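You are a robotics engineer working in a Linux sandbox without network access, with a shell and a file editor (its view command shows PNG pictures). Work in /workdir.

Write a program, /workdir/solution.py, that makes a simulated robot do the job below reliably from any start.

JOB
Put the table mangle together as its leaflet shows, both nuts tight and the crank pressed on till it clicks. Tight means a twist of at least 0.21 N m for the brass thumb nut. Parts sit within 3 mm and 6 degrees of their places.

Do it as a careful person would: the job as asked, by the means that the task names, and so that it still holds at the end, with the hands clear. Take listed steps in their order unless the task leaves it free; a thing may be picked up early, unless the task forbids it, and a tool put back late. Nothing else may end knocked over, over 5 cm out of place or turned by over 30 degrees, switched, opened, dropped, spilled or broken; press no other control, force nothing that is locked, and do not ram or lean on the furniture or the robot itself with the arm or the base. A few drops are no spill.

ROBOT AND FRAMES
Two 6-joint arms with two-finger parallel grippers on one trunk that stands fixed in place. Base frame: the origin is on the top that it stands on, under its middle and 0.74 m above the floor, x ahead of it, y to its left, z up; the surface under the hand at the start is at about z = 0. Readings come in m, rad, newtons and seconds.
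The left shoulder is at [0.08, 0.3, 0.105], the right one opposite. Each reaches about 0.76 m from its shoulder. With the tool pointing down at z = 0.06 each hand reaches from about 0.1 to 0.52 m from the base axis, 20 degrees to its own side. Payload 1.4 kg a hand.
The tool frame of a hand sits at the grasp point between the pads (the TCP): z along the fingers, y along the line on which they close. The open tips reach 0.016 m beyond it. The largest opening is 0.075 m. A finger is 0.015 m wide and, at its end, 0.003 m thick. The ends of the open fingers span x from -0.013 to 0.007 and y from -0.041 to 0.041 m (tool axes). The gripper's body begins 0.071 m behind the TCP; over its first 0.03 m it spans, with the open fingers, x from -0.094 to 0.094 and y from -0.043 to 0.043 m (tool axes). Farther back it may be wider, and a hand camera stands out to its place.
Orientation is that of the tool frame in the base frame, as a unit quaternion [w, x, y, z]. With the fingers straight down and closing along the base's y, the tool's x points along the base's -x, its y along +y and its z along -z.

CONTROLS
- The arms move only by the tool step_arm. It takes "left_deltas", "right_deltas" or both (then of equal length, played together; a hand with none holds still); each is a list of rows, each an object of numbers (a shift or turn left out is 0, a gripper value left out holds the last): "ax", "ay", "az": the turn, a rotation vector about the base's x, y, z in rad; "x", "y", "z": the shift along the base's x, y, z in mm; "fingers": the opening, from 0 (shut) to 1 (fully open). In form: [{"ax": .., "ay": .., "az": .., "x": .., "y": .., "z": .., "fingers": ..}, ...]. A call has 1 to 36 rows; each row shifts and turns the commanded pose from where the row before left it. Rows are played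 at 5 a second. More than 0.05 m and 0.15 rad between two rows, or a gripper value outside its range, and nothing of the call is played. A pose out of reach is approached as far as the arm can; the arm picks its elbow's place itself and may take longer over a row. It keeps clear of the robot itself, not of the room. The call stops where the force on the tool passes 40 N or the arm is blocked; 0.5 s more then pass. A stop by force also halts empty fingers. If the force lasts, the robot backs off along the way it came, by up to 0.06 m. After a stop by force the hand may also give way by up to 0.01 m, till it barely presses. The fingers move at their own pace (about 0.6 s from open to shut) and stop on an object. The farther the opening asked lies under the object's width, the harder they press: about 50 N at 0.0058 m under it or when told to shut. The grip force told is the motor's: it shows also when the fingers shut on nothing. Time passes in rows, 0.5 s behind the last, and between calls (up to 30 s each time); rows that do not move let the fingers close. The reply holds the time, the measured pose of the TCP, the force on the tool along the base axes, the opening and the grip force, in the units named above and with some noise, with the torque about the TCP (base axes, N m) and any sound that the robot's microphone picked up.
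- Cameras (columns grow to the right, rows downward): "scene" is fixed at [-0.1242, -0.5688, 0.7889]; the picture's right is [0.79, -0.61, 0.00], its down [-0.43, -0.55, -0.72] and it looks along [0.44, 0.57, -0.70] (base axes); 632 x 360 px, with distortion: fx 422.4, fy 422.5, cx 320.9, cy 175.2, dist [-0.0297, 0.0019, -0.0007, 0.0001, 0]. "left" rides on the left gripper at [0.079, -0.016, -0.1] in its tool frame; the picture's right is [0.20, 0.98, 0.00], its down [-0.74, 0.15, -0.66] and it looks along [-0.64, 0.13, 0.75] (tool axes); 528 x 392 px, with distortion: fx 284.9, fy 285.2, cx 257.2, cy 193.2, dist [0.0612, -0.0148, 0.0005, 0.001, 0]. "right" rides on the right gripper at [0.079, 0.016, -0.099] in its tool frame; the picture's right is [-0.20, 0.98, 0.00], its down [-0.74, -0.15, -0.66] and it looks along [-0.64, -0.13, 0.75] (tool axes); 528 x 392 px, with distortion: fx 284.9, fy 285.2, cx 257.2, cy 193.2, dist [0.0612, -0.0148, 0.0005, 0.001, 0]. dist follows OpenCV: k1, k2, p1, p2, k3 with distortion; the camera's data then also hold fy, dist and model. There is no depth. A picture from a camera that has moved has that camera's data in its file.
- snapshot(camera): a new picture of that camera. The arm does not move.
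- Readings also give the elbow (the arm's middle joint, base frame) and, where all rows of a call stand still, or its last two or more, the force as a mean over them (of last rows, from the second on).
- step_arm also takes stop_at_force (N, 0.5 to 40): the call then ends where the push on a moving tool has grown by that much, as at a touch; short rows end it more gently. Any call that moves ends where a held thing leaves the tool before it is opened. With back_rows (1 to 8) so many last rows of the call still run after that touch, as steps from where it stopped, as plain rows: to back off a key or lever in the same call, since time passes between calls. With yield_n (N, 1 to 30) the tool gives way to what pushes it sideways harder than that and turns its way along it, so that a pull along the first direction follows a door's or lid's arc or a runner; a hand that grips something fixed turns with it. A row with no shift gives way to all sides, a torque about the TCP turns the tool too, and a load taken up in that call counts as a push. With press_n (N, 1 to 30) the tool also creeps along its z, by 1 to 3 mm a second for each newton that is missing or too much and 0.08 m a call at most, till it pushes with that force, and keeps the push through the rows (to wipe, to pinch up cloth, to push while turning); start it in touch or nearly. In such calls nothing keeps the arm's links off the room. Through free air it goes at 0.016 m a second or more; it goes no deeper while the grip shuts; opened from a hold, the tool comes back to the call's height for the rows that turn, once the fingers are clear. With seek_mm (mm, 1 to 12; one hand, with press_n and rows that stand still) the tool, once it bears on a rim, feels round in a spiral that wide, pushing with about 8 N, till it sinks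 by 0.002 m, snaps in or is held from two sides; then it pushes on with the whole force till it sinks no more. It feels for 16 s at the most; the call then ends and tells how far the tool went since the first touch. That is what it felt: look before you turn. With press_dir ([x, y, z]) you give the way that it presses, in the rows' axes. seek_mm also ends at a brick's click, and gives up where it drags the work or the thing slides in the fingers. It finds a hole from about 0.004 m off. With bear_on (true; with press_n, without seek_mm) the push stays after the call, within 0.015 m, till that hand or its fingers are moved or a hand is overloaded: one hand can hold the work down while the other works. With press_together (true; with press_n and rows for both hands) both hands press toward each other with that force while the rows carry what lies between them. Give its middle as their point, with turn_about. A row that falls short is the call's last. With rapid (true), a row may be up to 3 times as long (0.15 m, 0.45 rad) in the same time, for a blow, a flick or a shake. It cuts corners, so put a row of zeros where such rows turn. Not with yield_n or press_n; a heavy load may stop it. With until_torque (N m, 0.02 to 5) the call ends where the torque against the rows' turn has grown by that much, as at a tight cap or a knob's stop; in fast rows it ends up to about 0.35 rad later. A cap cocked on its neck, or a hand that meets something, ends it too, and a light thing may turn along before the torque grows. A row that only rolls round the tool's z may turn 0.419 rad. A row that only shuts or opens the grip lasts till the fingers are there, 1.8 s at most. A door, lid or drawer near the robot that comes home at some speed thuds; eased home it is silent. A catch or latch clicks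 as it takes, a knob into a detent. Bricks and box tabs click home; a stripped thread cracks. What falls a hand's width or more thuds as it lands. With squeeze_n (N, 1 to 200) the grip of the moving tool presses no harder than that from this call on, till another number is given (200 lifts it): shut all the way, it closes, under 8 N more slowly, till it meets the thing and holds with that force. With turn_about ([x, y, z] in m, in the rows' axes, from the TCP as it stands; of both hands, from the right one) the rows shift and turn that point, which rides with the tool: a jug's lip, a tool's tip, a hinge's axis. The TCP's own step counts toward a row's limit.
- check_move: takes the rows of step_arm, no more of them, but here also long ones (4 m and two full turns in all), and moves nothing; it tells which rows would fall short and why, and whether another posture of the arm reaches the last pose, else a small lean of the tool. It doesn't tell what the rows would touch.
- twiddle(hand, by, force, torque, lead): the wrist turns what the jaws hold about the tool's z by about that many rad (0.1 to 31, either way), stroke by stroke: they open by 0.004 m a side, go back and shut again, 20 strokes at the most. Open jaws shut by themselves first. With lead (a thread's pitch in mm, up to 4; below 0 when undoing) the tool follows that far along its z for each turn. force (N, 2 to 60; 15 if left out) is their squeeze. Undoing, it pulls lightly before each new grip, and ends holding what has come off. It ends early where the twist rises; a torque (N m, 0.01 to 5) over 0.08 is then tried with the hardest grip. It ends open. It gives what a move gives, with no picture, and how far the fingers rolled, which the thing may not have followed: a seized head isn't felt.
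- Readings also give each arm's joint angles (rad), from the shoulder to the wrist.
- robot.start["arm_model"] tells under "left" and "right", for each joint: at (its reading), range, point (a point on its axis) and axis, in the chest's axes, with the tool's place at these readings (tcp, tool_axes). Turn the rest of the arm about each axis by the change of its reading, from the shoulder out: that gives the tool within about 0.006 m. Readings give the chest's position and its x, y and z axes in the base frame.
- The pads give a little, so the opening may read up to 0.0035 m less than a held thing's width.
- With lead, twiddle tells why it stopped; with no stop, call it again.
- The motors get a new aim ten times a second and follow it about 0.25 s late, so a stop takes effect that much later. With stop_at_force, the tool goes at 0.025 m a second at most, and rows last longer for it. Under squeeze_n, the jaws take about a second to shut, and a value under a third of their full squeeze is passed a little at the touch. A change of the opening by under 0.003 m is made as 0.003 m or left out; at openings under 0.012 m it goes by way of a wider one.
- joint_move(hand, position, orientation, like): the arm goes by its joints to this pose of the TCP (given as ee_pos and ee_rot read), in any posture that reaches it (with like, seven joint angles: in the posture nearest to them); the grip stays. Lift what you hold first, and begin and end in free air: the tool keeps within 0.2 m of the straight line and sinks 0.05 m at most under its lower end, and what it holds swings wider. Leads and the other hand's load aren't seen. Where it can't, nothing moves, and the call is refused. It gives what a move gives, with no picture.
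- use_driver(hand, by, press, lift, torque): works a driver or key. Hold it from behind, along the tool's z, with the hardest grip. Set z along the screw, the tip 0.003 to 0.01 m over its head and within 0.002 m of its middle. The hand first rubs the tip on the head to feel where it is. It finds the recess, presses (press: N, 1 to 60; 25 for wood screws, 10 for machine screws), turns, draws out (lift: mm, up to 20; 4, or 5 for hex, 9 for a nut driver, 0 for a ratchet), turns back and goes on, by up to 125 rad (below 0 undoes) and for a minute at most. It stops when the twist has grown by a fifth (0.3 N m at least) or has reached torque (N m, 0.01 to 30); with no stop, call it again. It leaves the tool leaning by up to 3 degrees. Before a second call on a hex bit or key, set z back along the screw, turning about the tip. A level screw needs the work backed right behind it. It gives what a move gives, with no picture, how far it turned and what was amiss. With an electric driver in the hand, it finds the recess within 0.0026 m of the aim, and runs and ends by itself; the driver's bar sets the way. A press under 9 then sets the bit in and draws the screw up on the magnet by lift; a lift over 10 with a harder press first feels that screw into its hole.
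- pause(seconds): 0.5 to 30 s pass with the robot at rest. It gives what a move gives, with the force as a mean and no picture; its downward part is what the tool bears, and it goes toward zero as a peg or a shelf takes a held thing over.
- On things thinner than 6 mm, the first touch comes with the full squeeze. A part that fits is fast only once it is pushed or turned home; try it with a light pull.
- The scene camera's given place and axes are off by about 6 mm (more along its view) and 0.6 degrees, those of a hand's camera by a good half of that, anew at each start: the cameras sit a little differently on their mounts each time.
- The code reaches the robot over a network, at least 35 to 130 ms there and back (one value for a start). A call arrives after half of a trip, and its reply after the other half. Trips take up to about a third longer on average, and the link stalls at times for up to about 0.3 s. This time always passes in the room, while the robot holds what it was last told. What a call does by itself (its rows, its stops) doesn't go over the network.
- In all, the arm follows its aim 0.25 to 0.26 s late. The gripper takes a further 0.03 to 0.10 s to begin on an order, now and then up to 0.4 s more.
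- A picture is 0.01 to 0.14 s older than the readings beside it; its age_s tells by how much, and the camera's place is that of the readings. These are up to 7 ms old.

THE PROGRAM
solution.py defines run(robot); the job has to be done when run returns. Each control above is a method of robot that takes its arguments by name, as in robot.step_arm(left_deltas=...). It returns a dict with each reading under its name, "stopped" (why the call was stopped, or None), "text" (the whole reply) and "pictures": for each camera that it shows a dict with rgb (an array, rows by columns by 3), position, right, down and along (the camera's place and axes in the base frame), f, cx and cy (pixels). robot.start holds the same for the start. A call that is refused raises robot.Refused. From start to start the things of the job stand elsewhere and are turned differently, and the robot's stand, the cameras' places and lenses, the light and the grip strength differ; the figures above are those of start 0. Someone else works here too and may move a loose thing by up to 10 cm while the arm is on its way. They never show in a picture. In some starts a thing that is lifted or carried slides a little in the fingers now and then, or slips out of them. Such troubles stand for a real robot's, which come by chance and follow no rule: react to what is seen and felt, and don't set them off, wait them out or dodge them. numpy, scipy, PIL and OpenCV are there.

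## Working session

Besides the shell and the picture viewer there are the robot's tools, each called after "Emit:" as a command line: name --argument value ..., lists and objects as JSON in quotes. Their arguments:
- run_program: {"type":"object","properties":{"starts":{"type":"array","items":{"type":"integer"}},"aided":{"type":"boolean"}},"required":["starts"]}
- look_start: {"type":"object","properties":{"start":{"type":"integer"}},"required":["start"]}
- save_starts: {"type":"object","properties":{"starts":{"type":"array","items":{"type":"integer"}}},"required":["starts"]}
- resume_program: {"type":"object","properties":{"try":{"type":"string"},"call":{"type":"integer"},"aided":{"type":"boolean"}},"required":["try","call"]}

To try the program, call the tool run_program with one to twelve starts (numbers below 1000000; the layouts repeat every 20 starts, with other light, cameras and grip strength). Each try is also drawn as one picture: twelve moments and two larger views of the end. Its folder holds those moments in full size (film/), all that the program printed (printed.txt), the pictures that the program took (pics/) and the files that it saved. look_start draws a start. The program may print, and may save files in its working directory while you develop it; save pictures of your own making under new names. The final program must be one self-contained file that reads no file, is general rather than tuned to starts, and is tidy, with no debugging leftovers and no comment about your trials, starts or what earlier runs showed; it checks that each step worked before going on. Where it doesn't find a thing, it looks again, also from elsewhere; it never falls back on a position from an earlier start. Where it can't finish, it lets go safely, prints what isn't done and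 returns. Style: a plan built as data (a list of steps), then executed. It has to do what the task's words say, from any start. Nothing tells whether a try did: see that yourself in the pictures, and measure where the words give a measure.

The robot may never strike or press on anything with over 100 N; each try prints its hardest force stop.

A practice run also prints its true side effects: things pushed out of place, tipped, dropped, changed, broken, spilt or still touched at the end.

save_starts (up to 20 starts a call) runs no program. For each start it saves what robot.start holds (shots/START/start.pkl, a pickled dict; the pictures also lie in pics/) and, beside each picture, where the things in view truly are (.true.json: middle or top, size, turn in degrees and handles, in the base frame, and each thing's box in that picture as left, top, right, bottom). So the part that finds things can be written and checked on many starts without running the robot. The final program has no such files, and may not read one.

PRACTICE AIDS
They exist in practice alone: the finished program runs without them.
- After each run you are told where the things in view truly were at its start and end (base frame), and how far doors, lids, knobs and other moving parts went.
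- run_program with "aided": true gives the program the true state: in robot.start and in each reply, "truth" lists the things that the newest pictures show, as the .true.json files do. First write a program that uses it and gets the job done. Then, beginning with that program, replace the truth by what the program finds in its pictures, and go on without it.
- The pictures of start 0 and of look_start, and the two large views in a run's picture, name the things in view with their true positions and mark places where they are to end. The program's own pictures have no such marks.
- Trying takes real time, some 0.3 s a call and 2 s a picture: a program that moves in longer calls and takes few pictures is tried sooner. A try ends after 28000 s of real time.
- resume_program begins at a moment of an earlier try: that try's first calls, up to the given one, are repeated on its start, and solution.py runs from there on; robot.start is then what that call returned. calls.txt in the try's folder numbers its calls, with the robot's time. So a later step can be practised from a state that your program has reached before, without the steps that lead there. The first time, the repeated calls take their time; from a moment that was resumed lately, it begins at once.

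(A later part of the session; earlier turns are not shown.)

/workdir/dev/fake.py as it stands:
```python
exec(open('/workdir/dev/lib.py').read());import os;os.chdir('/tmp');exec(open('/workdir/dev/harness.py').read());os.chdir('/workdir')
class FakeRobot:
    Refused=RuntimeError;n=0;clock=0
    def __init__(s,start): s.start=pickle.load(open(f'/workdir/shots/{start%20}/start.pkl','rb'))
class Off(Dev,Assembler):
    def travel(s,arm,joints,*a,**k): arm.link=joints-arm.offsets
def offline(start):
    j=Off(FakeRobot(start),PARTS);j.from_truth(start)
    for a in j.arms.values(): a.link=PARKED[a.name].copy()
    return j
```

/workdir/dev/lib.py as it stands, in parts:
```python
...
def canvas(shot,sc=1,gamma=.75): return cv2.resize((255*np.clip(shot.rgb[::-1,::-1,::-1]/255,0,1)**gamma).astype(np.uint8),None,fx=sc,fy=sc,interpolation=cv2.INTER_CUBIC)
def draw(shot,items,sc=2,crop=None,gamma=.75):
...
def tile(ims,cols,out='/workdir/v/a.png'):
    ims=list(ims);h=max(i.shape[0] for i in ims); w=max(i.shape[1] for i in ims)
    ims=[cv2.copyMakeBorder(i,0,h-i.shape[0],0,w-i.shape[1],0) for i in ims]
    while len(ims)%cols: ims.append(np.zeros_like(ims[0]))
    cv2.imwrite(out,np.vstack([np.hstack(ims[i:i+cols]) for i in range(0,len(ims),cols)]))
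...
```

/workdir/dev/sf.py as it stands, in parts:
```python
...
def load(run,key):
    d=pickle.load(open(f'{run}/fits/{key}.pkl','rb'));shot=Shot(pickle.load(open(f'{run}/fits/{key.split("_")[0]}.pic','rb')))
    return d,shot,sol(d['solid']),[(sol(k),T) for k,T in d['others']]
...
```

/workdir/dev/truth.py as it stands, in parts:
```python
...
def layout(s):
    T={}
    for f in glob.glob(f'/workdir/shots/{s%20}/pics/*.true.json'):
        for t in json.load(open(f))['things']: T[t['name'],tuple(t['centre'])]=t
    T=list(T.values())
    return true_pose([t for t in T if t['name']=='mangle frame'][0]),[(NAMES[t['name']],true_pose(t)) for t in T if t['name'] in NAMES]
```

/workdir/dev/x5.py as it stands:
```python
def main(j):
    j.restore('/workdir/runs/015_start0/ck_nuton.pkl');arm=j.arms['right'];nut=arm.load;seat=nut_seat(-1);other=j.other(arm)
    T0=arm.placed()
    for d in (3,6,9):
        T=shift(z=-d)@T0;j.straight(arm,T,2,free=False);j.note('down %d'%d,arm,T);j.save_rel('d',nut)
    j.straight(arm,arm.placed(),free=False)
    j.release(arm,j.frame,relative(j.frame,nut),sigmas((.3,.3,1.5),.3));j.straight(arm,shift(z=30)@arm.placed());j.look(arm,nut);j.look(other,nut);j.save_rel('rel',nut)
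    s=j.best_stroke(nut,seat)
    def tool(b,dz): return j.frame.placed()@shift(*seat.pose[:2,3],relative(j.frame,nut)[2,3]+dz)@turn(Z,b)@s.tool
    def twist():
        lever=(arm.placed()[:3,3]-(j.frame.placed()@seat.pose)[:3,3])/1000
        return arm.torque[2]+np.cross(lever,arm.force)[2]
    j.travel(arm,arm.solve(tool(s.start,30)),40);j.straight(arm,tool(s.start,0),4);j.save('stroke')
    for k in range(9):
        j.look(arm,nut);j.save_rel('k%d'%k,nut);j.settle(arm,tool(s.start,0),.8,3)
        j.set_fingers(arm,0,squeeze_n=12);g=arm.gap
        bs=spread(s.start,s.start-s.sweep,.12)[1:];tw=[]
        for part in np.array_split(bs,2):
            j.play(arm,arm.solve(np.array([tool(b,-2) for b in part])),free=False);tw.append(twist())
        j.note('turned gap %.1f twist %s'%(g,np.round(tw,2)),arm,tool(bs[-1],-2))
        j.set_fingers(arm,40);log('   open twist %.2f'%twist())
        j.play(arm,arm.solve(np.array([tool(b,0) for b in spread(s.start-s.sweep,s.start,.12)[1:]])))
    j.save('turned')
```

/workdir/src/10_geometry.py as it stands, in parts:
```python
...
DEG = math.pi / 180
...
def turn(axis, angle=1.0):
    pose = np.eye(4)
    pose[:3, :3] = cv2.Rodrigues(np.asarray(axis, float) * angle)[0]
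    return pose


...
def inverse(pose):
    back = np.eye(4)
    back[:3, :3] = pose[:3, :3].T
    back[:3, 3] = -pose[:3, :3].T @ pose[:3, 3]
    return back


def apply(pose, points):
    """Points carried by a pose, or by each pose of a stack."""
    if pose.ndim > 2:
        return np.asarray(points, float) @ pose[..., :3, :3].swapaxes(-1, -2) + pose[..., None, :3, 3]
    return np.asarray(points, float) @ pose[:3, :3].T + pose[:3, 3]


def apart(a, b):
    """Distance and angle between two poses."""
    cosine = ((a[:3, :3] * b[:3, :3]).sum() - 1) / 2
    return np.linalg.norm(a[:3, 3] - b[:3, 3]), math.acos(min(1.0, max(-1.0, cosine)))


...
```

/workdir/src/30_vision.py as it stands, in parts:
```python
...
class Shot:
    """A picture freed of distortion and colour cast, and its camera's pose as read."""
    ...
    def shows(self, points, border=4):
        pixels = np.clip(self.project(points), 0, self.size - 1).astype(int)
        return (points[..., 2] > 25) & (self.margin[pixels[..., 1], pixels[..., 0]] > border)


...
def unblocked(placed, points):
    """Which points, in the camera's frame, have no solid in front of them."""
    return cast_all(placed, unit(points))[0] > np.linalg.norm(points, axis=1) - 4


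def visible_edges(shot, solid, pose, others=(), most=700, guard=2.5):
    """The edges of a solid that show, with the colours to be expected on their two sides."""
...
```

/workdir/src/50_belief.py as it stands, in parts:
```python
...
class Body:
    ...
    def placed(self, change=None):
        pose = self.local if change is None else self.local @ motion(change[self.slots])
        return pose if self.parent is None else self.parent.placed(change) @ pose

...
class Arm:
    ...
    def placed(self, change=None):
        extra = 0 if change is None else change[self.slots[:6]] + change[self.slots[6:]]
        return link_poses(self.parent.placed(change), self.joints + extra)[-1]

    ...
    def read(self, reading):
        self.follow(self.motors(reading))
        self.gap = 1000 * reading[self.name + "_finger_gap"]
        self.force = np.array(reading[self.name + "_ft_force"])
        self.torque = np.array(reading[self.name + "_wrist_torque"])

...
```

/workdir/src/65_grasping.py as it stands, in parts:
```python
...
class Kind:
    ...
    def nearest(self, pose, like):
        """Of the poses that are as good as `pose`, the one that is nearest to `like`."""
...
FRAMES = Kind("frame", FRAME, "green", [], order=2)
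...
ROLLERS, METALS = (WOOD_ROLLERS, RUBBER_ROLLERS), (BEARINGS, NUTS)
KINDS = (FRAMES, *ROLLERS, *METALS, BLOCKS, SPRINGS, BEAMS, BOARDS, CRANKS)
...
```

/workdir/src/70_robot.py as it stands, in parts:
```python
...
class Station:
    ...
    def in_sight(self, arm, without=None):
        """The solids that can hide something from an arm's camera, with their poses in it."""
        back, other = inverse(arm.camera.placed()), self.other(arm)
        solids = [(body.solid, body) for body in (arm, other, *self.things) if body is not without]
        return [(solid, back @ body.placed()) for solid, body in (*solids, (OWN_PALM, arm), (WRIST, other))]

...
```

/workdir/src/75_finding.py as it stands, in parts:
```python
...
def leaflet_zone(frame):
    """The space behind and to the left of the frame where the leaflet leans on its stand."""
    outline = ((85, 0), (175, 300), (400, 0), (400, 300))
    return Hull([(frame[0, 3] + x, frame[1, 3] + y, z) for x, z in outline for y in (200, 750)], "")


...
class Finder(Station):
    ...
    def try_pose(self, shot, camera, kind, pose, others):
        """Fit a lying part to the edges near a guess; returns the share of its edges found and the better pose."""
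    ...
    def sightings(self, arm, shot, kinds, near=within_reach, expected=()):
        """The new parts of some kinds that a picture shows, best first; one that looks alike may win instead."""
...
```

Emit:
run_program --starts '[0,5,11,16]'

```text
start 0: the program ran to its end; ended at 197 s after 72 calls; force stops 0; side effects: none; picture: runs/021_start0/film.png
truly, at the start (base frame, m): mangle frame middle [0.441, 0.012, 0.091], turned -87.0 degrees; bronze bearing middle [0.236, -0.321, 0.016], turned -101.0 degrees; pressure block middle [0.295, -0.297, 0.023], turned -82.0 degrees; coil spring middle [0.349, -0.29, 0.017], turned -82.0 degrees; bronze bearing middle [0.223, -0.271, 0.016], turned 109.0 degrees; pressure block middle [0.305, -0.368, 0.023], turned -82.0 degrees; coil spring middle [0.358, -0.361, 0.017], turned -82.0 degrees; wooden roller middle [0.212, -0.027, 0.032], turned 7.0 degrees; rubber roller middle [0.289, -0.029, 0.032], turned 7.0 degrees; feed board middle [0.326, 0.315, 0.015], turned -2.0 degrees; feed board middle [0.323, 0.235, 0.015], turned -2.0 degrees; top beam middle [0.33, 0.407, 0.02], turned -2.0 degrees; brass thumb nut middle [0.4, -0.283, 0.012], turned -82.0 degrees; brass thumb nut middle [0.41, -0.354, 0.012], turned -82.0 degrees; mangle crank middle [0.473, -0.309, 0.015], turned 7.0 degrees; small parts tray middle [0.364, -0.324, 0.006], turned -82.0 degrees
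truly, at the end (base frame, m): mangle frame middle [0.441, 0.012, 0.091], turned -87.0 degrees; bronze bearing middle [0.236, -0.321, 0.016], turned -101.0 degrees; pressure block middle [0.295, -0.297, 0.023], turned -82.0 degrees; coil spring middle [0.349, -0.29, 0.017], turned -82.0 degrees; bronze bearing middle [0.223, -0.271, 0.016], turned 109.0 degrees; pressure block middle [0.305, -0.368, 0.023], turned -82.0 degrees; coil spring middle [0.358, -0.361, 0.017], turned -82.0 degrees; wooden roller middle [0.212, -0.027, 0.032], turned 7.0 degrees; rubber roller middle [0.289, -0.029, 0.032], turned 7.0 degrees; feed board middle [0.326, 0.315, 0.015], turned -2.0 degrees; feed board middle [0.323, 0.235, 0.015], turned -2.0 degrees; top beam middle [0.33, 0.407, 0.02], turned -2.0 degrees; brass thumb nut middle [0.4, -0.283, 0.012], turned -82.0 degrees; brass thumb nut middle [0.41, -0.354, 0.012], turned -82.0 degrees
frame 1/0.3; MISSING wooden roller; pressure block 290/116; top beam 42/1; nut 6/0
DONE

start 5: the program ran to its end; ended at 205 s after 76 calls; force stops 0; side effects: none; picture: runs/021_start5/film.png
truly, at the start (base frame, m): mangle frame middle [0.446, 0.106, 0.091], turned -89.0 degrees; bronze bearing middle [0.265, -0.242, 0.016], turned 8.0 degrees; pressure block middle [0.325, -0.209, 0.023], turned -91.0 degrees; coil spring middle [0.379, -0.209, 0.017], turned -91.0 degrees; bronze bearing middle [0.161, -0.303, 0.012], turned 120.0 degrees; pressure block middle [0.324, -0.281, 0.023], turned -91.0 degrees; coil spring middle [0.378, -0.281, 0.017], turned -91.0 degrees; wooden roller middle [0.232, 0.049, 0.032], turned 0.0 degrees; rubber roller middle [0.308, 0.038, 0.032], turned 0.0 degrees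; feed board middle [0.319, 0.417, 0.015], turned -3.0 degrees; feed board middle [0.315, 0.337, 0.015], turned -3.0 degrees; top beam middle [0.323, 0.509, 0.02], turned -3.0 degrees; brass thumb nut middle [0.431, -0.21, 0.012], turned -91.0 degrees; brass thumb nut middle [0.43, -0.282, 0.012], turned -91.0 degrees; mangle crank middle [0.499, -0.246, 0.015], turned -2.0 degrees; small parts tray middle [0.389, -0.245, 0.006], turned -91.0 degrees
truly, at the end (base frame, m): mangle frame middle [0.446, 0.106, 0.091], turned -89.0 degrees; bronze bearing middle [0.265, -0.242, 0.016], turned 8.0 degrees; pressure block middle [0.325, -0.209, 0.023], turned -91.0 degrees; coil spring middle [0.379, -0.209, 0.017], turned -91.0 degrees; bronze bearing middle [0.161, -0.303, 0.012], turned 120.0 degrees; pressure block middle [0.324, -0.281, 0.023], turned -91.0 degrees; coil spring middle [0.378, -0.281, 0.017], turned -91.0 degrees; wooden roller middle [0.232, 0.049, 0.032], turned 0.0 degrees; rubber roller middle [0.308, 0.038, 0.032], turned 0.0 degrees; feed board middle [0.319, 0.417, 0.015], turned -3.0 degrees; feed board middle [0.315, 0.337, 0.015], turned -3.0 degrees; top beam middle [0.323, 0.509, 0.02], turned -3.0 degrees; brass thumb nut middle [0.431, -0.21, 0.012], turned -91.0 degrees; brass thumb nut middle [0.43, -0.282, 0.012], turned -91.0 degrees; mangle crank middle [0.499, -0.246, 0.015], turned -2.0 degrees
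frame 4/0.2; bearing 6/1; wooden roller 373/88; pressure block 217/118; MISSING spring; nut 7/0; nut 7/0; feed board 957/177; MISSING feed board
DONE

start 11: the program ran to its end; ended at 198 s after 73 calls; force stops 0; side effects: none; picture: runs/021_start11/film.png
truly, at the start (base frame, m): mangle frame middle [0.445, 0.11, 0.091], turned -87.0 degrees; bronze bearing middle [0.246, -0.16, 0.016], turned 85.0 degrees; pressure block middle [0.306, -0.19, 0.023], turned -93.0 degrees; coil spring middle [0.36, -0.192, 0.017], turned -93.0 degrees; bronze bearing middle [0.156, -0.339, 0.012], turned -38.0 degrees; pressure block middle [0.303, -0.262, 0.023], turned -93.0 degrees; coil spring middle [0.357, -0.264, 0.017], turned -93.0 degrees; wooden roller middle [0.219, 0.052, 0.032], turned 1.0 degrees; rubber roller middle [0.295, 0.042, 0.032], turned 1.0 degrees; feed board middle [0.315, 0.424, 0.015], turned 11.0 degrees; feed board middle [0.329, 0.345, 0.015], turned 11.0 degrees; top beam middle [0.298, 0.514, 0.02], turned 11.0 degrees; brass thumb nut middle [0.412, -0.194, 0.012], turned -93.0 degrees; brass thumb nut middle [0.409, -0.266, 0.012], turned -93.0 degrees; mangle crank middle [0.479, -0.233, 0.015], turned -4.0 degrees; small parts tray middle [0.369, -0.229, 0.006], turned -93.0 degrees
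truly, at the end (base frame, m): mangle frame middle [0.445, 0.11, 0.091], turned -87.0 degrees; bronze bearing middle [0.246, -0.16, 0.016], turned 85.0 degrees; pressure block middle [0.306, -0.19, 0.023], turned -93.0 degrees; coil spring middle [0.36, -0.192, 0.017], turned -93.0 degrees; bronze bearing middle [0.156, -0.339, 0.012], turned -38.0 degrees; wooden roller middle [0.219, 0.052, 0.032], turned 1.0 degrees; rubber roller middle [0.295, 0.042, 0.032], turned 1.0 degrees; feed board middle [0.315, 0.424, 0.015], turned 11.0 degrees; feed board middle [0.329, 0.345, 0.015], turned 11.0 degrees; top beam middle [0.298, 0.514, 0.02], turned 11.0 degrees; brass thumb nut middle [0.412, -0.194, 0.012], turned -93.0 degrees; brass thumb nut middle [0.409, -0.266, 0.012], turned -93.0 degrees; mangle crank middle [0.479, -0.233, 0.015], turned -4.0 degrees
frame 2/0.1; wooden roller 284/100; rubber roller 3/180; pressure block 529/21; pressure block 630/108; nut 7/0; feed board 30/0
DONE

start 16: the program ran to its end; ended at 186 s after 72 calls; force stops 0; side effects: none; picture: runs/021_start16/film.png
truly, at the start (base frame, m): mangle frame middle [0.453, 0.054, 0.091], turned -82.0 degrees; bronze bearing middle [0.254, -0.359, 0.016], turned -172.0 degrees; pressure block middle [0.295, -0.248, 0.023], turned -82.0 degrees; coil spring middle [0.349, -0.241, 0.017], turned -82.0 degrees; bronze bearing middle [0.235, -0.294, 0.016], turned 108.0 degrees; pressure block middle [0.305, -0.32, 0.023], turned -82.0 degrees; coil spring middle [0.358, -0.312, 0.017], turned -82.0 degrees; wooden roller middle [0.23, 0.05, 0.032], turned 0.0 degrees; rubber roller middle [0.306, 0.038, 0.032], turned 0.0 degrees; feed board middle [0.343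, 0.388, 0.015], turned 7.0 degrees; feed board middle [0.353, 0.309, 0.015], turned 7.0 degrees; top beam middle [0.331, 0.479, 0.02], turned 7.0 degrees; brass thumb nut middle [0.4, -0.234, 0.012], turned -82.0 degrees; brass thumb nut middle [0.41, -0.305, 0.012], turned -82.0 degrees; mangle crank middle [0.473, -0.26, 0.015], turned 7.0 degrees; small parts tray middle [0.364, -0.276, 0.006], turned -82.0 degrees
truly, at the end (base frame, m): mangle frame middle [0.453, 0.054, 0.091], turned -82.0 degrees; coil spring middle [0.349, -0.241, 0.017], turned -82.0 degrees; wooden roller middle [0.23, 0.05, 0.032], turned 0.0 degrees; rubber roller middle [0.306, 0.038, 0.032], turned 0.0 degrees; feed board middle [0.343, 0.388, 0.015], turned 7.0 degrees; feed board middle [0.353, 0.309, 0.015], turned 7.0 degrees; top beam middle [0.331, 0.479, 0.02], turned 7.0 degrees; brass thumb nut middle [0.4, -0.234, 0.012], turned -82.0 degrees; brass thumb nut middle [0.41, -0.305, 0.012], turned -82.0 degrees; mangle crank middle [0.473, -0.26, 0.015], turned 7.0 degrees
frame 1/0.1; bearing 7/1; bearing 8/0; wooden roller 310/97; pressure block 763/1; pressure block 796/90; nut 6/0; feed board 43/0; feed board 1002/173
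DONE
```

```bash
cd /workdir && grep -e STEP -e SIGHT -e TRUTH -e TROUBLE runs/021_start5/log.txt | cut -c1-220; cat > dev/ss.py <<'E'
# ss.py run cols scale [n..] : the scan pictures
exec(open('/workdir/dev/lib.py').read())
run='/workdir/runs/'+sys.argv[1];cols,sc=int(sys.argv[2]),float(sys.argv[3]);ims=[]
fs=sorted(glob.glob(run+'/scans/*_0.pkl'),key=lambda f:int(f.split('/')[-1].split('_')[0]))
for f in fs:
    n=f.split('/')[-1].split('_')[0]
    if sys.argv[4:] and n not in sys.argv[4:]: continue
    d=pickle.load(open(f,'rb'));im=canvas(Shot(d['pic']),sc);cv2.putText(im,n+d['hand'][0],(3,14),0,.5,(255,255,255));ims.append(im)
tile(ims,cols)
E
python3 dev/ss.py 021_start5 4 0.75
```

```text
STEP 0 fold the arms back #0 t0
STEP 1 find the frame #14 t17
   SIGHT #16 left 0.2s []
   SIGHT #18 left 0.1s []
   SIGHT #20 left 0.1s [('frame', '0.85', (461, 121, 0))]
STEP 2 take the measure of the arms #20 t27
STEP 3 find the parts #42 t84
   SIGHT #45 left 0.1s [('rubber roller', '0.74', (313, 49, 31))]
   SIGHT #45 left 0.5s [('wooden roller', '0.85', (295, 417, 42)), ('wooden roller', '0.85', (295, 417, 42))]
   SIGHT #45 left 2.4s []
   SIGHT #48 right 1.1s [('pressure block', '0.60', (541, -323, 8))]
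   SIGHT #50 right 3.7s [('nut', '1.25', (436, -207, -2)), ('nut', '1.23', (436, -281, -2)), ('spring', '1.18', (381, -281, 2)), ('pressure block', '1.11', (326, -281, 2)), ('bearing', '1.09', (266, -242, 0)), ('bearing'
   SIGHT #53 left 0.1s []
   SIGHT #55 left 0.4s []
   SIGHT #59 right 0.1s []
   SIGHT #61 right 0.2s []
   SIGHT #64 left 0.2s [('top beam', '1.01', (321, 511, 4))]
   SIGHT #66 left 0.3s []
   SIGHT #68 left 0.1s []
   SIGHT #71 right 0.2s [('feed board', '0.80', (430, -612, -1))]
   SIGHT #74 left 0.1s []
   TRUTH bearing 6.0 1.8 [ 260.6 -242.8    0. ] [ -0.1   0.1 -80.2]
   TRUTH bearing 6.3 1.2 [ 155.6 -305.3   -2.3] [ 0.   0.  28.8]
   TRUTH wooden roller 372.6 87.7 [291.6 416.7  43.1] [ 0.1  0.1 87.7]
   TRUTH rubber roller 2.1 0.9 [310.   48.6  31.6] [-0.  -0.   0.9]
   TRUTH pressure block 216.8 118.2 [ 536.2 -325.1    8.7] [ 70.3 -67.7 -67.7]
   TRUTH pressure block 3.3 0.2 [ 321.4 -282.7    3. ] [ -0.3  -0.1 179.1]
   TRUTH spring 3.1 0.2 [ 376.  -283.     2.7] [  0.1  -0.1 -29.1]
   TRUTH top beam 3.8 0.4 [320.  511.2   4.8] [ -0.1   0.2 -92.6]
   TRUTH nut 7.4 0.1 [ 431.2 -209.2   -3.3] [-0.   0.   5.8]
   TRUTH nut 7.3 0.1 [ 430.6 -282.8   -3.2] [  -0.1    0.  -138. ]
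   TRUTH feed board 956.5 176.7 [ 424.1 -613.3   -2.1] [-0.2  0.2 90.3]
   TRUTH crank 6.0 0.2 [ 468.7 -206.7    9.1] [-0.1 -0.  -0.8]
```

View /workdir/v/a.png

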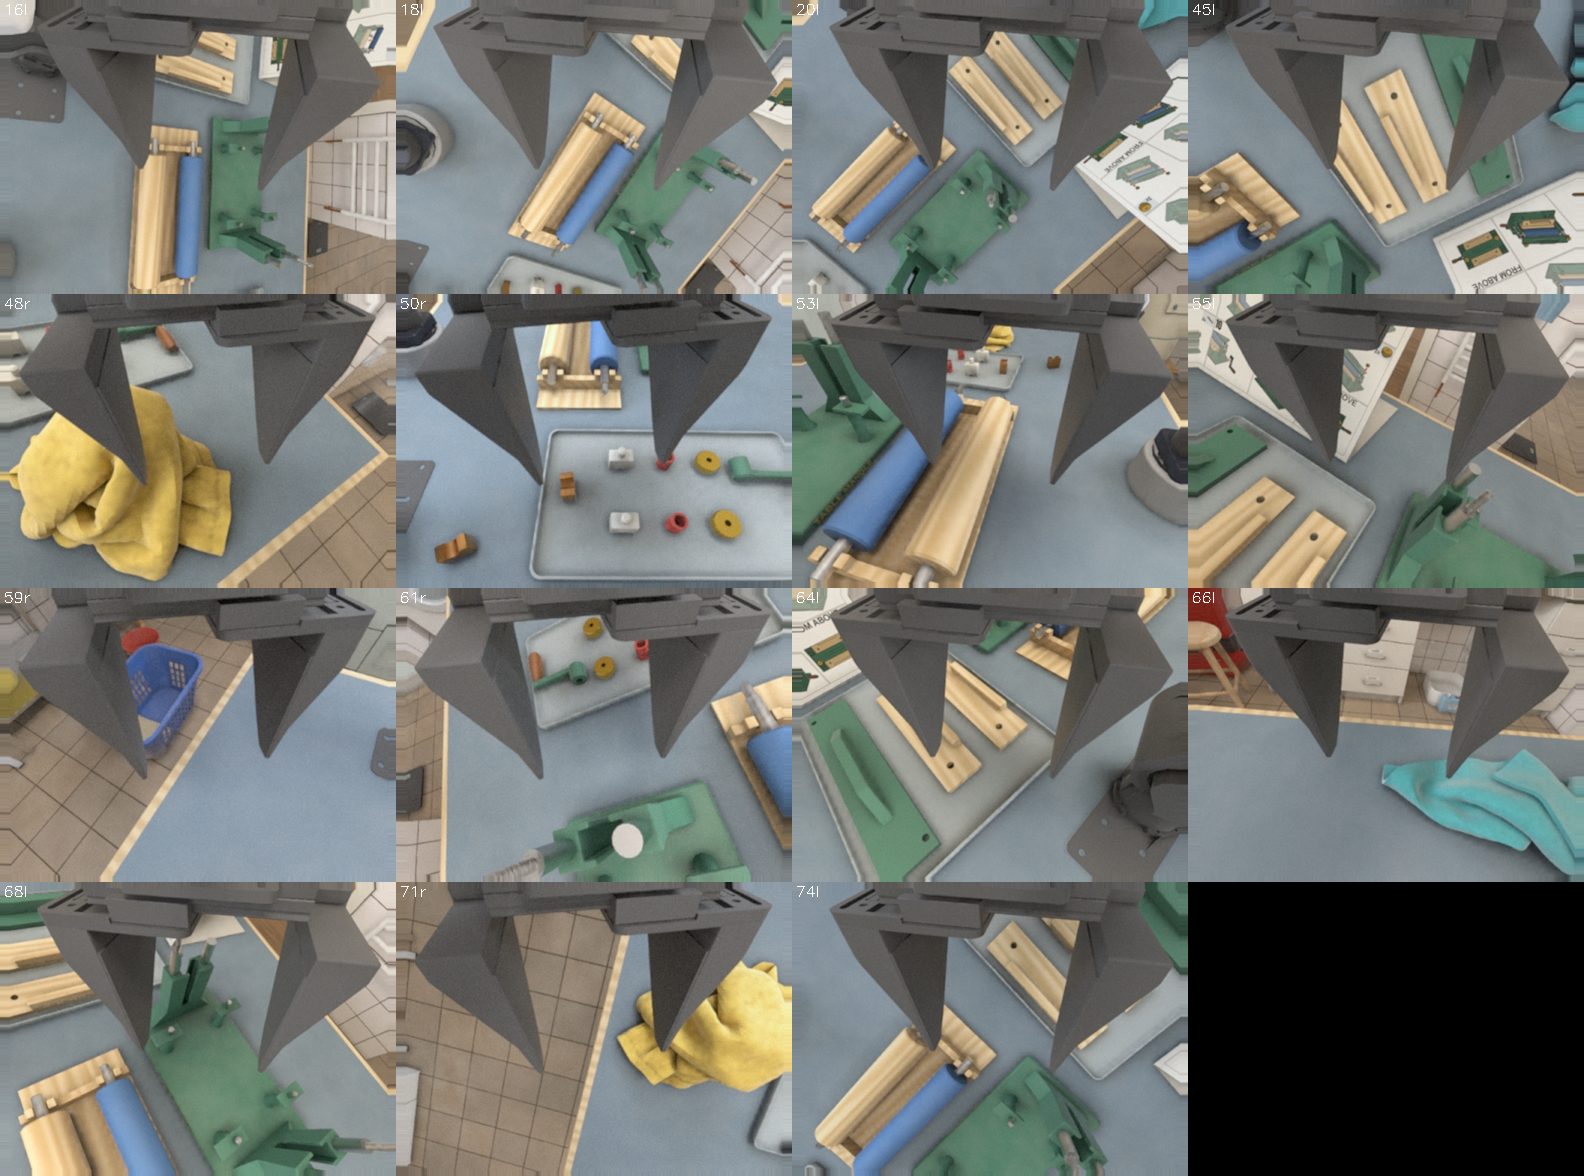

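```bash
cd /workdir && python3 dev/ss.py 021_start11 5 0.55 && cp v/a.png v/b.png && python3 dev/ss.py 021_start16 5 0.55 && cat dev/truth.py
```

```text
NAMES={'bronze bearing':BEARINGS,'pressure block':BLOCKS,'coil spring':SPRINGS,'brass thumb nut':NUTS,'wooden roller':WOOD_ROLLERS,'rubber roller':RUBBER_ROLLERS,'top beam':BEAMS,'feed board':BOARDS,'mangle crank':CRANKS}
def true_pose(t):
    x,y,z=np.array(t['centre'])*1e3;a=t['yaw']*DEG;n=t['name'];z0=t['foot_top_z'][0]*1e3
    if n=='wooden roller': return shift(x,y,z)@turn(Z,a)
    if n=='rubber roller': return shift(x,y,z)@turn(Z,a)@shift(0,11,0)
    if n=='mangle crank': return shift(x,y,z)@turn(Z,a+DEG)@shift(-31,38,0)
    if n=='feed board': return shift(x,y,z0)@turn(Z,a-90*DEG)
    return shift(x,y,z0)@turn(Z,a+90*DEG)
def layout(s):
    T={}
    for f in glob.glob(f'/workdir/shots/{s%20}/pics/*.true.json'):
        for t in json.load(open(f))['things']: T[t['name'],tuple(t['centre'])]=t
    T=list(T.values())
    return true_pose([t for t in T if t['name']=='mangle frame'][0]),[(NAMES[t['name']],true_pose(t)) for t in T if t['name'] in NAMES]
```

View /workdir/v/b.png

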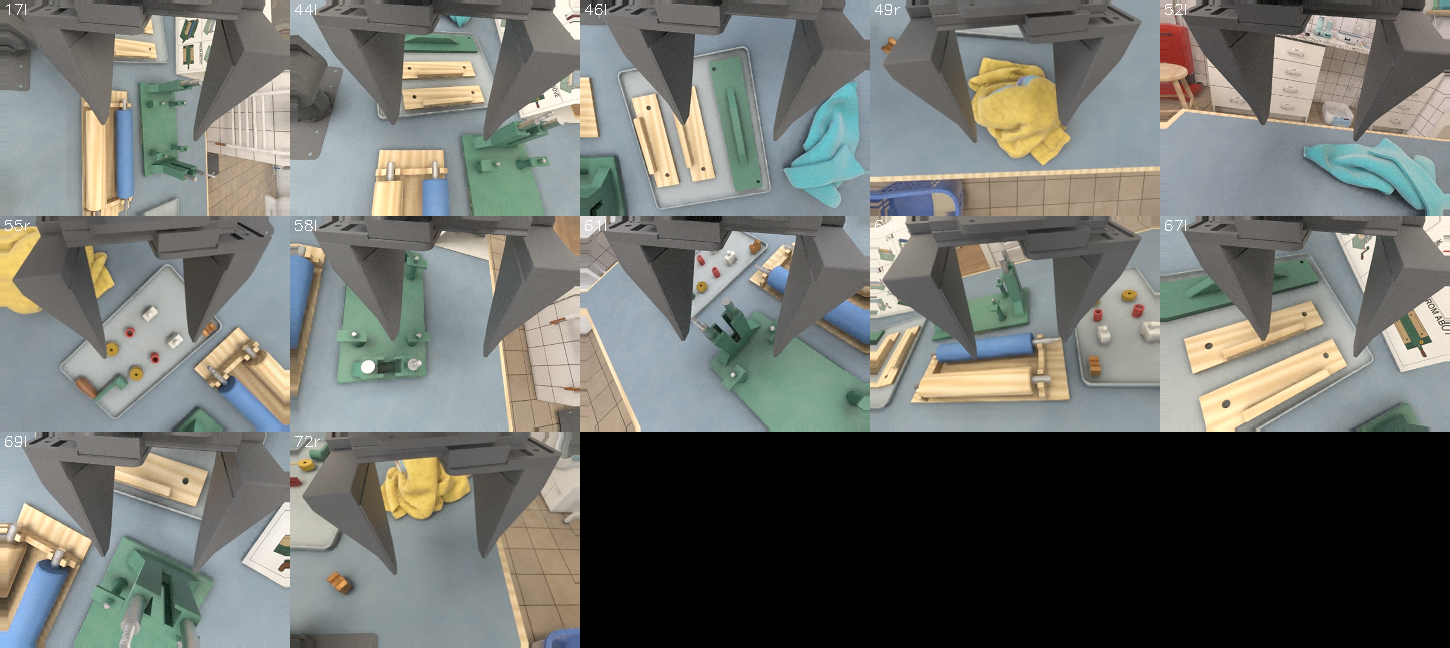

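View /workdir/v/a.png

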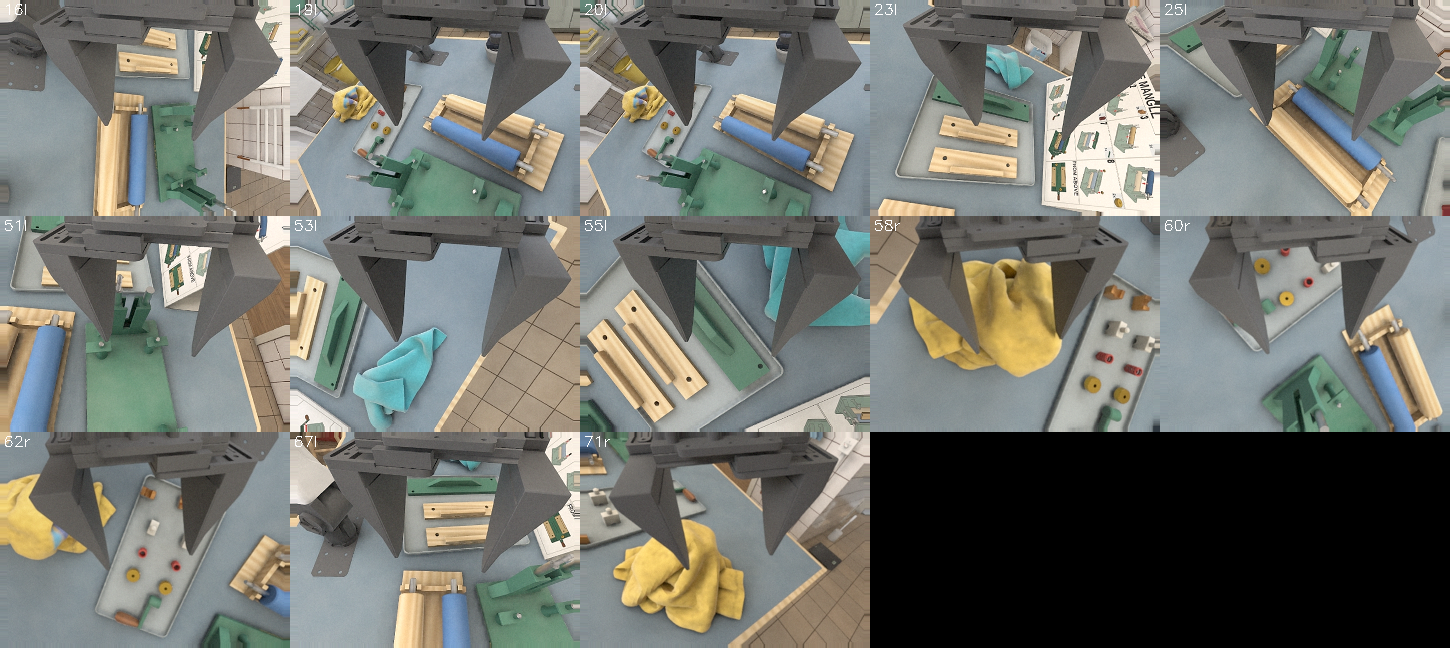

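```bash
cd /workdir && cat > dev/ev.py <<'E'
# ev.py runglob kinds : offline detector statistics
exec(open('/workdir/dev/fake.py').read())
def restore(j,d):
    for h,a in j.arms.items():
        a.link=d['link'][h];a.error,a.parent.local,a.camera.local,a.gap=d['arms'][h]
    th=dict(d['things']);j.things=[];j.mirages=[]
    if 'frame' in th: j.frame.local=th['frame'];j.things=[j.frame];j.zones=[leaflet_zone(th['frame'])]
    return j.arms[d['hand']],Shot(d['pic'])
def scans(pattern):
    for run in sorted(glob.glob('/workdir/runs/'+pattern)):
        s=int(run.split('start')[-1]);j=offline(s);F,parts=layout(s)
        for f in sorted(glob.glob(run+'/scans/*_0.pkl'),key=lambda f:int(f.split('/')[-1].split('_')[0])):
            d=pickle.load(open(f,'rb'));arm,shot=restore(j,d)
            yield '%d:%s'%(s,f.split('/')[-1][:-6]),j,arm,shot,F,parts
def error(j,F,parts,kind,P):
    if kind is FRAMES: return min(apart(P,F@turn(Z,a)) for a in (0,math.pi))
    P=F@inverse(j.frame.local)@P
    e=[(np.linalg.norm((apply(P,kind.middle)-apply(T,kind.middle))*(1,1,.5)),apart(P,kind.nearest(T,P))[1]) for k,T in parts if k is kind];return min(e) if e else (999,0)
if __name__=='__main__':
  rows={}
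  for tag,j,arm,shot,F,parts in scans(sys.argv[1]):
    if j.frame not in j.things: continue
    camera,others=arm.camera.placed(),j.in_sight(arm)
    def tried(kind,pose,support,bonus):
        d,a=error(j,F,parts,kind,pose);e=visible_edges(shot,kind.solid,inverse(camera)@pose,others);al=visible_edges(shot,kind.solid,inverse(camera)@pose)
        seen=apply(inverse(camera)@pose,kind.load);vis=(shot.shows(seen)&unblocked(others,seen)).mean()
        rows.setdefault(kind.name,[]).append((d<7 and a<12*DEG,support,bonus,vis,len(e.points),np.linalg.norm(seen.mean(0)),tag,d,a/DEG))
    j.tried=tried
    for k in KINDS[1:]:
        if len(sys.argv)<3 or any(w in k.name for w in sys.argv[2:]): j.sightings(arm,shot,[k])
  for k,r in rows.items():
    r=sorted(set(r),key=lambda r:-r[1]);print(k,'TRUE',' '.join('%.2f/%.2f/%.1f'%x[1:4] for x in r if x[0]))
    for x in [x for x in r if not x[0]][:7]: print('    false sup %.2f bonus %.2f vis %.2f n %d dist %.0f %s err %.0f/%.0f'%x[1:])
E
export OMP_NUM_THREADS=1; time python3 dev/ev.py '021_*'
```

```text
wooden roller TRUE 0.60/0.30/1.0 0.53/0.27/1.0 0.53/0.27/1.0
    false sup 0.60 bonus 0.30 vis 0.96 n 214 dist 381 5:74 err 1/180
    false sup 0.53 bonus 0.27 vis 1.00 n 259 dist 443 16:60 err 5/180
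    false sup 0.53 bonus 0.27 vis 1.00 n 259 dist 443 16:60 err 5/180
    false sup 0.53 bonus 0.23 vis 0.40 n 109 dist 335 16:51 err 41/0
    false sup 0.53 bonus 0.23 vis 0.49 n 109 dist 334 16:51 err 41/180
    false sup 0.52 bonus 0.35 vis 0.79 n 148 dist 207 11:67 err 296/100
    false sup 0.52 bonus 0.35 vis 0.77 n 148 dist 207 11:67 err 296/80
bearing TRUE 0.87/0.34/1.0 0.85/0.29/0.9 0.81/0.34/1.0 0.75/0.35/1.0 0.75/0.34/1.0 0.74/0.24/0.7 0.71/0.35/1.0 0.65/0.29/1.0 0.63/0.31/1.0 0.62/0.34/1.0
    false sup 0.87 bonus 0.28 vis 1.00 n 122 dist 351 0:62 err 5/180
    false sup 0.79 bonus 0.28 vis 1.00 n 146 dist 273 11:72 err 2/180
    false sup 0.76 bonus 0.29 vis 1.00 n 124 dist 350 0:62 err 3/90
    false sup 0.73 bonus 0.29 vis 1.00 n 146 dist 270 11:72 err 1/90
    false sup 0.72 bonus 0.30 vis 1.00 n 146 dist 308 11:64 err 5/180
    false sup 0.72 bonus 0.28 vis 1.00 n 146 dist 251 5:50 err 5/180
    false sup 0.70 bonus 0.29 vis 1.00 n 135 dist 351 0:62 err 3/90
nut TRUE 0.92/0.37/1.0 0.90/0.37/1.0 0.90/0.37/1.0 0.89/0.37/1.0 0.89/0.36/1.0 0.88/0.38/1.0 0.86/0.38/1.0 0.86/0.38/1.0 0.85/0.37/1.0 0.83/0.34/1.0 0.83/0.38/1.0 0.83/0.36/1.0 0.82/0.38/1.0 0.81/0.38/1.0 0.80/0.33/0.9 0.79/0.35/1.0 0.67/0.40/1.0
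    false sup 0.87 bonus 0.32 vis 0.96 n 97 dist 371 0:40 err 8/0
    false sup 0.75 bonus 0.29 vis 0.88 n 81 dist 335 11:55 err 4/41
    false sup 0.73 bonus 0.32 vis 1.00 n 90 dist 296 5:50 err 2/41
    false sup 0.71 bonus 0.31 vis 1.00 n 90 dist 300 5:61 err 1/41
    false sup 0.69 bonus 0.29 vis 0.89 n 81 dist 366 0:40 err 11/41
    false sup 0.67 bonus 0.33 vis 1.00 n 154 dist 398 0:71 err 7/180
    false sup 0.67 bonus 0.32 vis 1.00 n 99 dist 355 0:40 err 10/41
pressure block TRUE 0.92/0.37/1.0 0.87/0.40/1.0 0.83/0.36/1.0 0.75/0.33/1.0 0.70/0.32/1.0 0.69/0.42/1.0 0.64/0.35/1.0
    false sup 0.83 bonus 0.28 vis 1.00 n 146 dist 309 16:62 err 4/90
    false sup 0.83 bonus 0.25 vis 1.00 n 146 dist 309 11:55 err 2/90
    false sup 0.73 bonus 0.25 vis 1.00 n 134 dist 308 11:55 err 1/90
    false sup 0.72 bonus 0.28 vis 1.00 n 133 dist 309 16:62 err 4/90
    false sup 0.67 bonus 0.22 vis 1.00 n 176 dist 286 0:40 err 7/90
    false sup 0.65 bonus 0.13 vis 0.51 n 83 dist 351 0:52 err 296/90
    false sup 0.64 bonus 0.17 vis 0.62 n 100 dist 338 0:52 err 293/116
spring TRUE 0.88/0.43/0.9 0.88/0.45/1.0 0.83/0.33/1.0 0.78/0.36/1.0 0.77/0.37/1.0 0.75/0.36/1.0 0.75/0.43/1.0 0.75/0.41/1.0 0.74/0.45/1.0 0.73/0.44/1.0 0.73/0.35/1.0 0.72/0.43/1.0 0.71/0.42/1.0 0.71/0.39/1.0 0.70/0.35/1.0 0.67/0.33/1.0 0.61/0.43/1.0
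    false sup 0.75 bonus 0.28 vis 1.00 n 121 dist 446 11:61 err 9/90
    false sup 0.67 bonus 0.34 vis 1.00 n 121 dist 326 0:40 err 4/90
    false sup 0.65 bonus 0.34 vis 1.00 n 122 dist 343 0:40 err 5/90
    false sup 0.63 bonus 0.27 vis 1.00 n 95 dist 387 16:58 err 10/90
    false sup 0.59 bonus 0.30 vis 1.00 n 121 dist 334 16:58 err 7/90
    false sup 0.56 bonus 0.32 vis 1.00 n 121 dist 384 11:64 err 9/90
    false sup 0.56 bonus 0.35 vis 1.00 n 121 dist 405 11:64 err 11/90
feed board TRUE 0.87/0.32/1.0 0.86/0.34/1.0 0.84/0.34/1.0 0.84/0.30/1.0 0.84/0.30/1.0 0.82/0.37/1.0 0.80/0.34/1.0 0.80/0.35/1.0 0.79/0.36/1.0 0.79/0.36/1.0 0.78/0.27/0.8 0.77/0.32/1.0 0.76/0.37/0.9 0.74/0.37/1.0 0.72/0.33/1.0 0.66/0.37/1.0 0.66/0.37/1.0 0.66/0.38/1.0 0.65/0.26/0.5 0.55/0.33/0.8 0.55/0.33/0.8 0.54/0.32/0.8
    false sup 0.63 bonus 0.23 vis 0.30 n 113 dist 246 11:69 err 40/180
    false sup 0.57 bonus 0.23 vis 0.36 n 150 dist 247 11:69 err 38/0
    false sup 0.57 bonus 0.24 vis 0.99 n 404 dist 395 16:71 err 995/173
    false sup 0.57 bonus 0.23 vis 1.00 n 373 dist 325 5:71 err 949/177
    false sup 0.51 bonus 0.34 vis 0.95 n 421 dist 441 16:67 err 9/180
    false sup 0.50 bonus 0.34 vis 1.00 n 412 dist 434 11:44 err 30/0
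    false sup 0.49 bonus 0.30 vis 1.00 n 396 dist 419 0:45 err 13/179
rubber roller TRUE 0.68/0.28/0.6 0.67/0.23/0.5 0.63/0.36/0.9 0.55/0.31/0.7 0.55/0.27/0.6 0.54/0.31/0.7 0.53/0.37/1.0 0.53/0.21/0.4 0.49/0.23/0.5 0.47/0.32/0.9 0.47/0.27/0.6 0.42/0.32/0.9 0.42/0.32/0.9 0.37/0.26/0.5
    false sup 0.57 bonus 0.28 vis 0.67 n 162 dist 314 16:51 err 7/180
    false sup 0.57 bonus 0.27 vis 0.57 n 169 dist 451 11:55 err 9/180
    false sup 0.56 bonus 0.31 vis 0.71 n 199 dist 275 5:53 err 6/179
    false sup 0.55 bonus 0.31 vis 0.71 n 199 dist 275 5:53 err 6/179
    false sup 0.53 bonus 0.36 vis 0.94 n 263 dist 379 5:74 err 8/180
    false sup 0.51 bonus 0.23 vis 0.40 n 107 dist 312 0:42 err 9/179
    false sup 0.49 bonus 0.37 vis 1.00 n 271 dist 322 0:71 err 10/179
crank TRUE 0.68/0.42/0.8 0.63/0.37/0.9 0.63/0.39/0.9 0.55/0.49/1.0 0.52/0.49/1.0 0.49/0.36/0.5
    false sup 0.31 bonus 0.31 vis 0.68 n 163 dist 289 0:65 err 789/180
    false sup 0.29 bonus 0.34 vis 1.00 n 299 dist 457 16:67 err 721/1
    false sup 0.29 bonus 0.25 vis 0.67 n 178 dist 287 5:45 err 757/180
    false sup 0.28 bonus 0.26 vis 0.73 n 237 dist 475 16:67 err 740/180
    false sup 0.25 bonus 0.30 vis 0.96 n 289 dist 317 5:61 err 21/180
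    false sup 0.25 bonus 0.34 vis 0.80 n 271 dist 465 16:67 err 734/179
    false sup 0.25 bonus 0.27 vis 1.00 n 310 dist 302 11:67 err 725/180
top beam TRUE 0.85/0.36/0.9 0.70/0.32/0.8 0.69/0.37/1.0 0.63/0.38/1.0
    false sup 0.56 bonus 0.23 vis 0.57 n 281 dist 307 11:67 err 26/0
    false sup 0.56 bonus 0.23 vis 0.56 n 281 dist 307 11:67 err 26/0
    false sup 0.52 bonus 0.24 vis 0.52 n 268 dist 292 0:56 err 27/1
    false sup 0.49 bonus 0.32 vis 0.83 n 430 dist 386 0:45 err 43/1
    false sup 0.43 bonus 0.26 vis 0.68 n 353 dist 248 16:55 err 28/0
    false sup 0.35 bonus 0.22 vis 0.46 n 271 dist 339 5:45 err 38/1
    false sup 0.35 bonus 0.22 vis 0.46 n 271 dist 339 5:45 err 38/1
real	1m54.918s
user	1m55.697s
sys	0m0.811s
```

```bash
cd /workdir && cat > dev/ev2.py <<'E'
exec(open('/workdir/dev/ev.py').read().split("if __name__")[0])
ims=[]
for tag,j,arm,shot,F,parts in scans('021_*'):
    if tag not in sys.argv[1:]: continue
    camera,others=arm.camera.placed(),j.in_sight(arm);es=[];txt=tag
    for k,T in parts:
        if k in ROLLERS:
            sup,P=j.try_pose(shot,camera,k,j.frame.local@inverse(F)@T,others);es.append(visible_edges(shot,k.solid,inverse(camera)@P,others,2000));txt+=' %.2f'%sup
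    im=draw(shot,es,1.5);cv2.putText(im,txt,(3,14),0,.5,(255,255,255));ims.append(im)
tile(ims,2)
E
python3 dev/ev2.py 5:74 5:53 11:64 16:60
```

```text
(no output)
```

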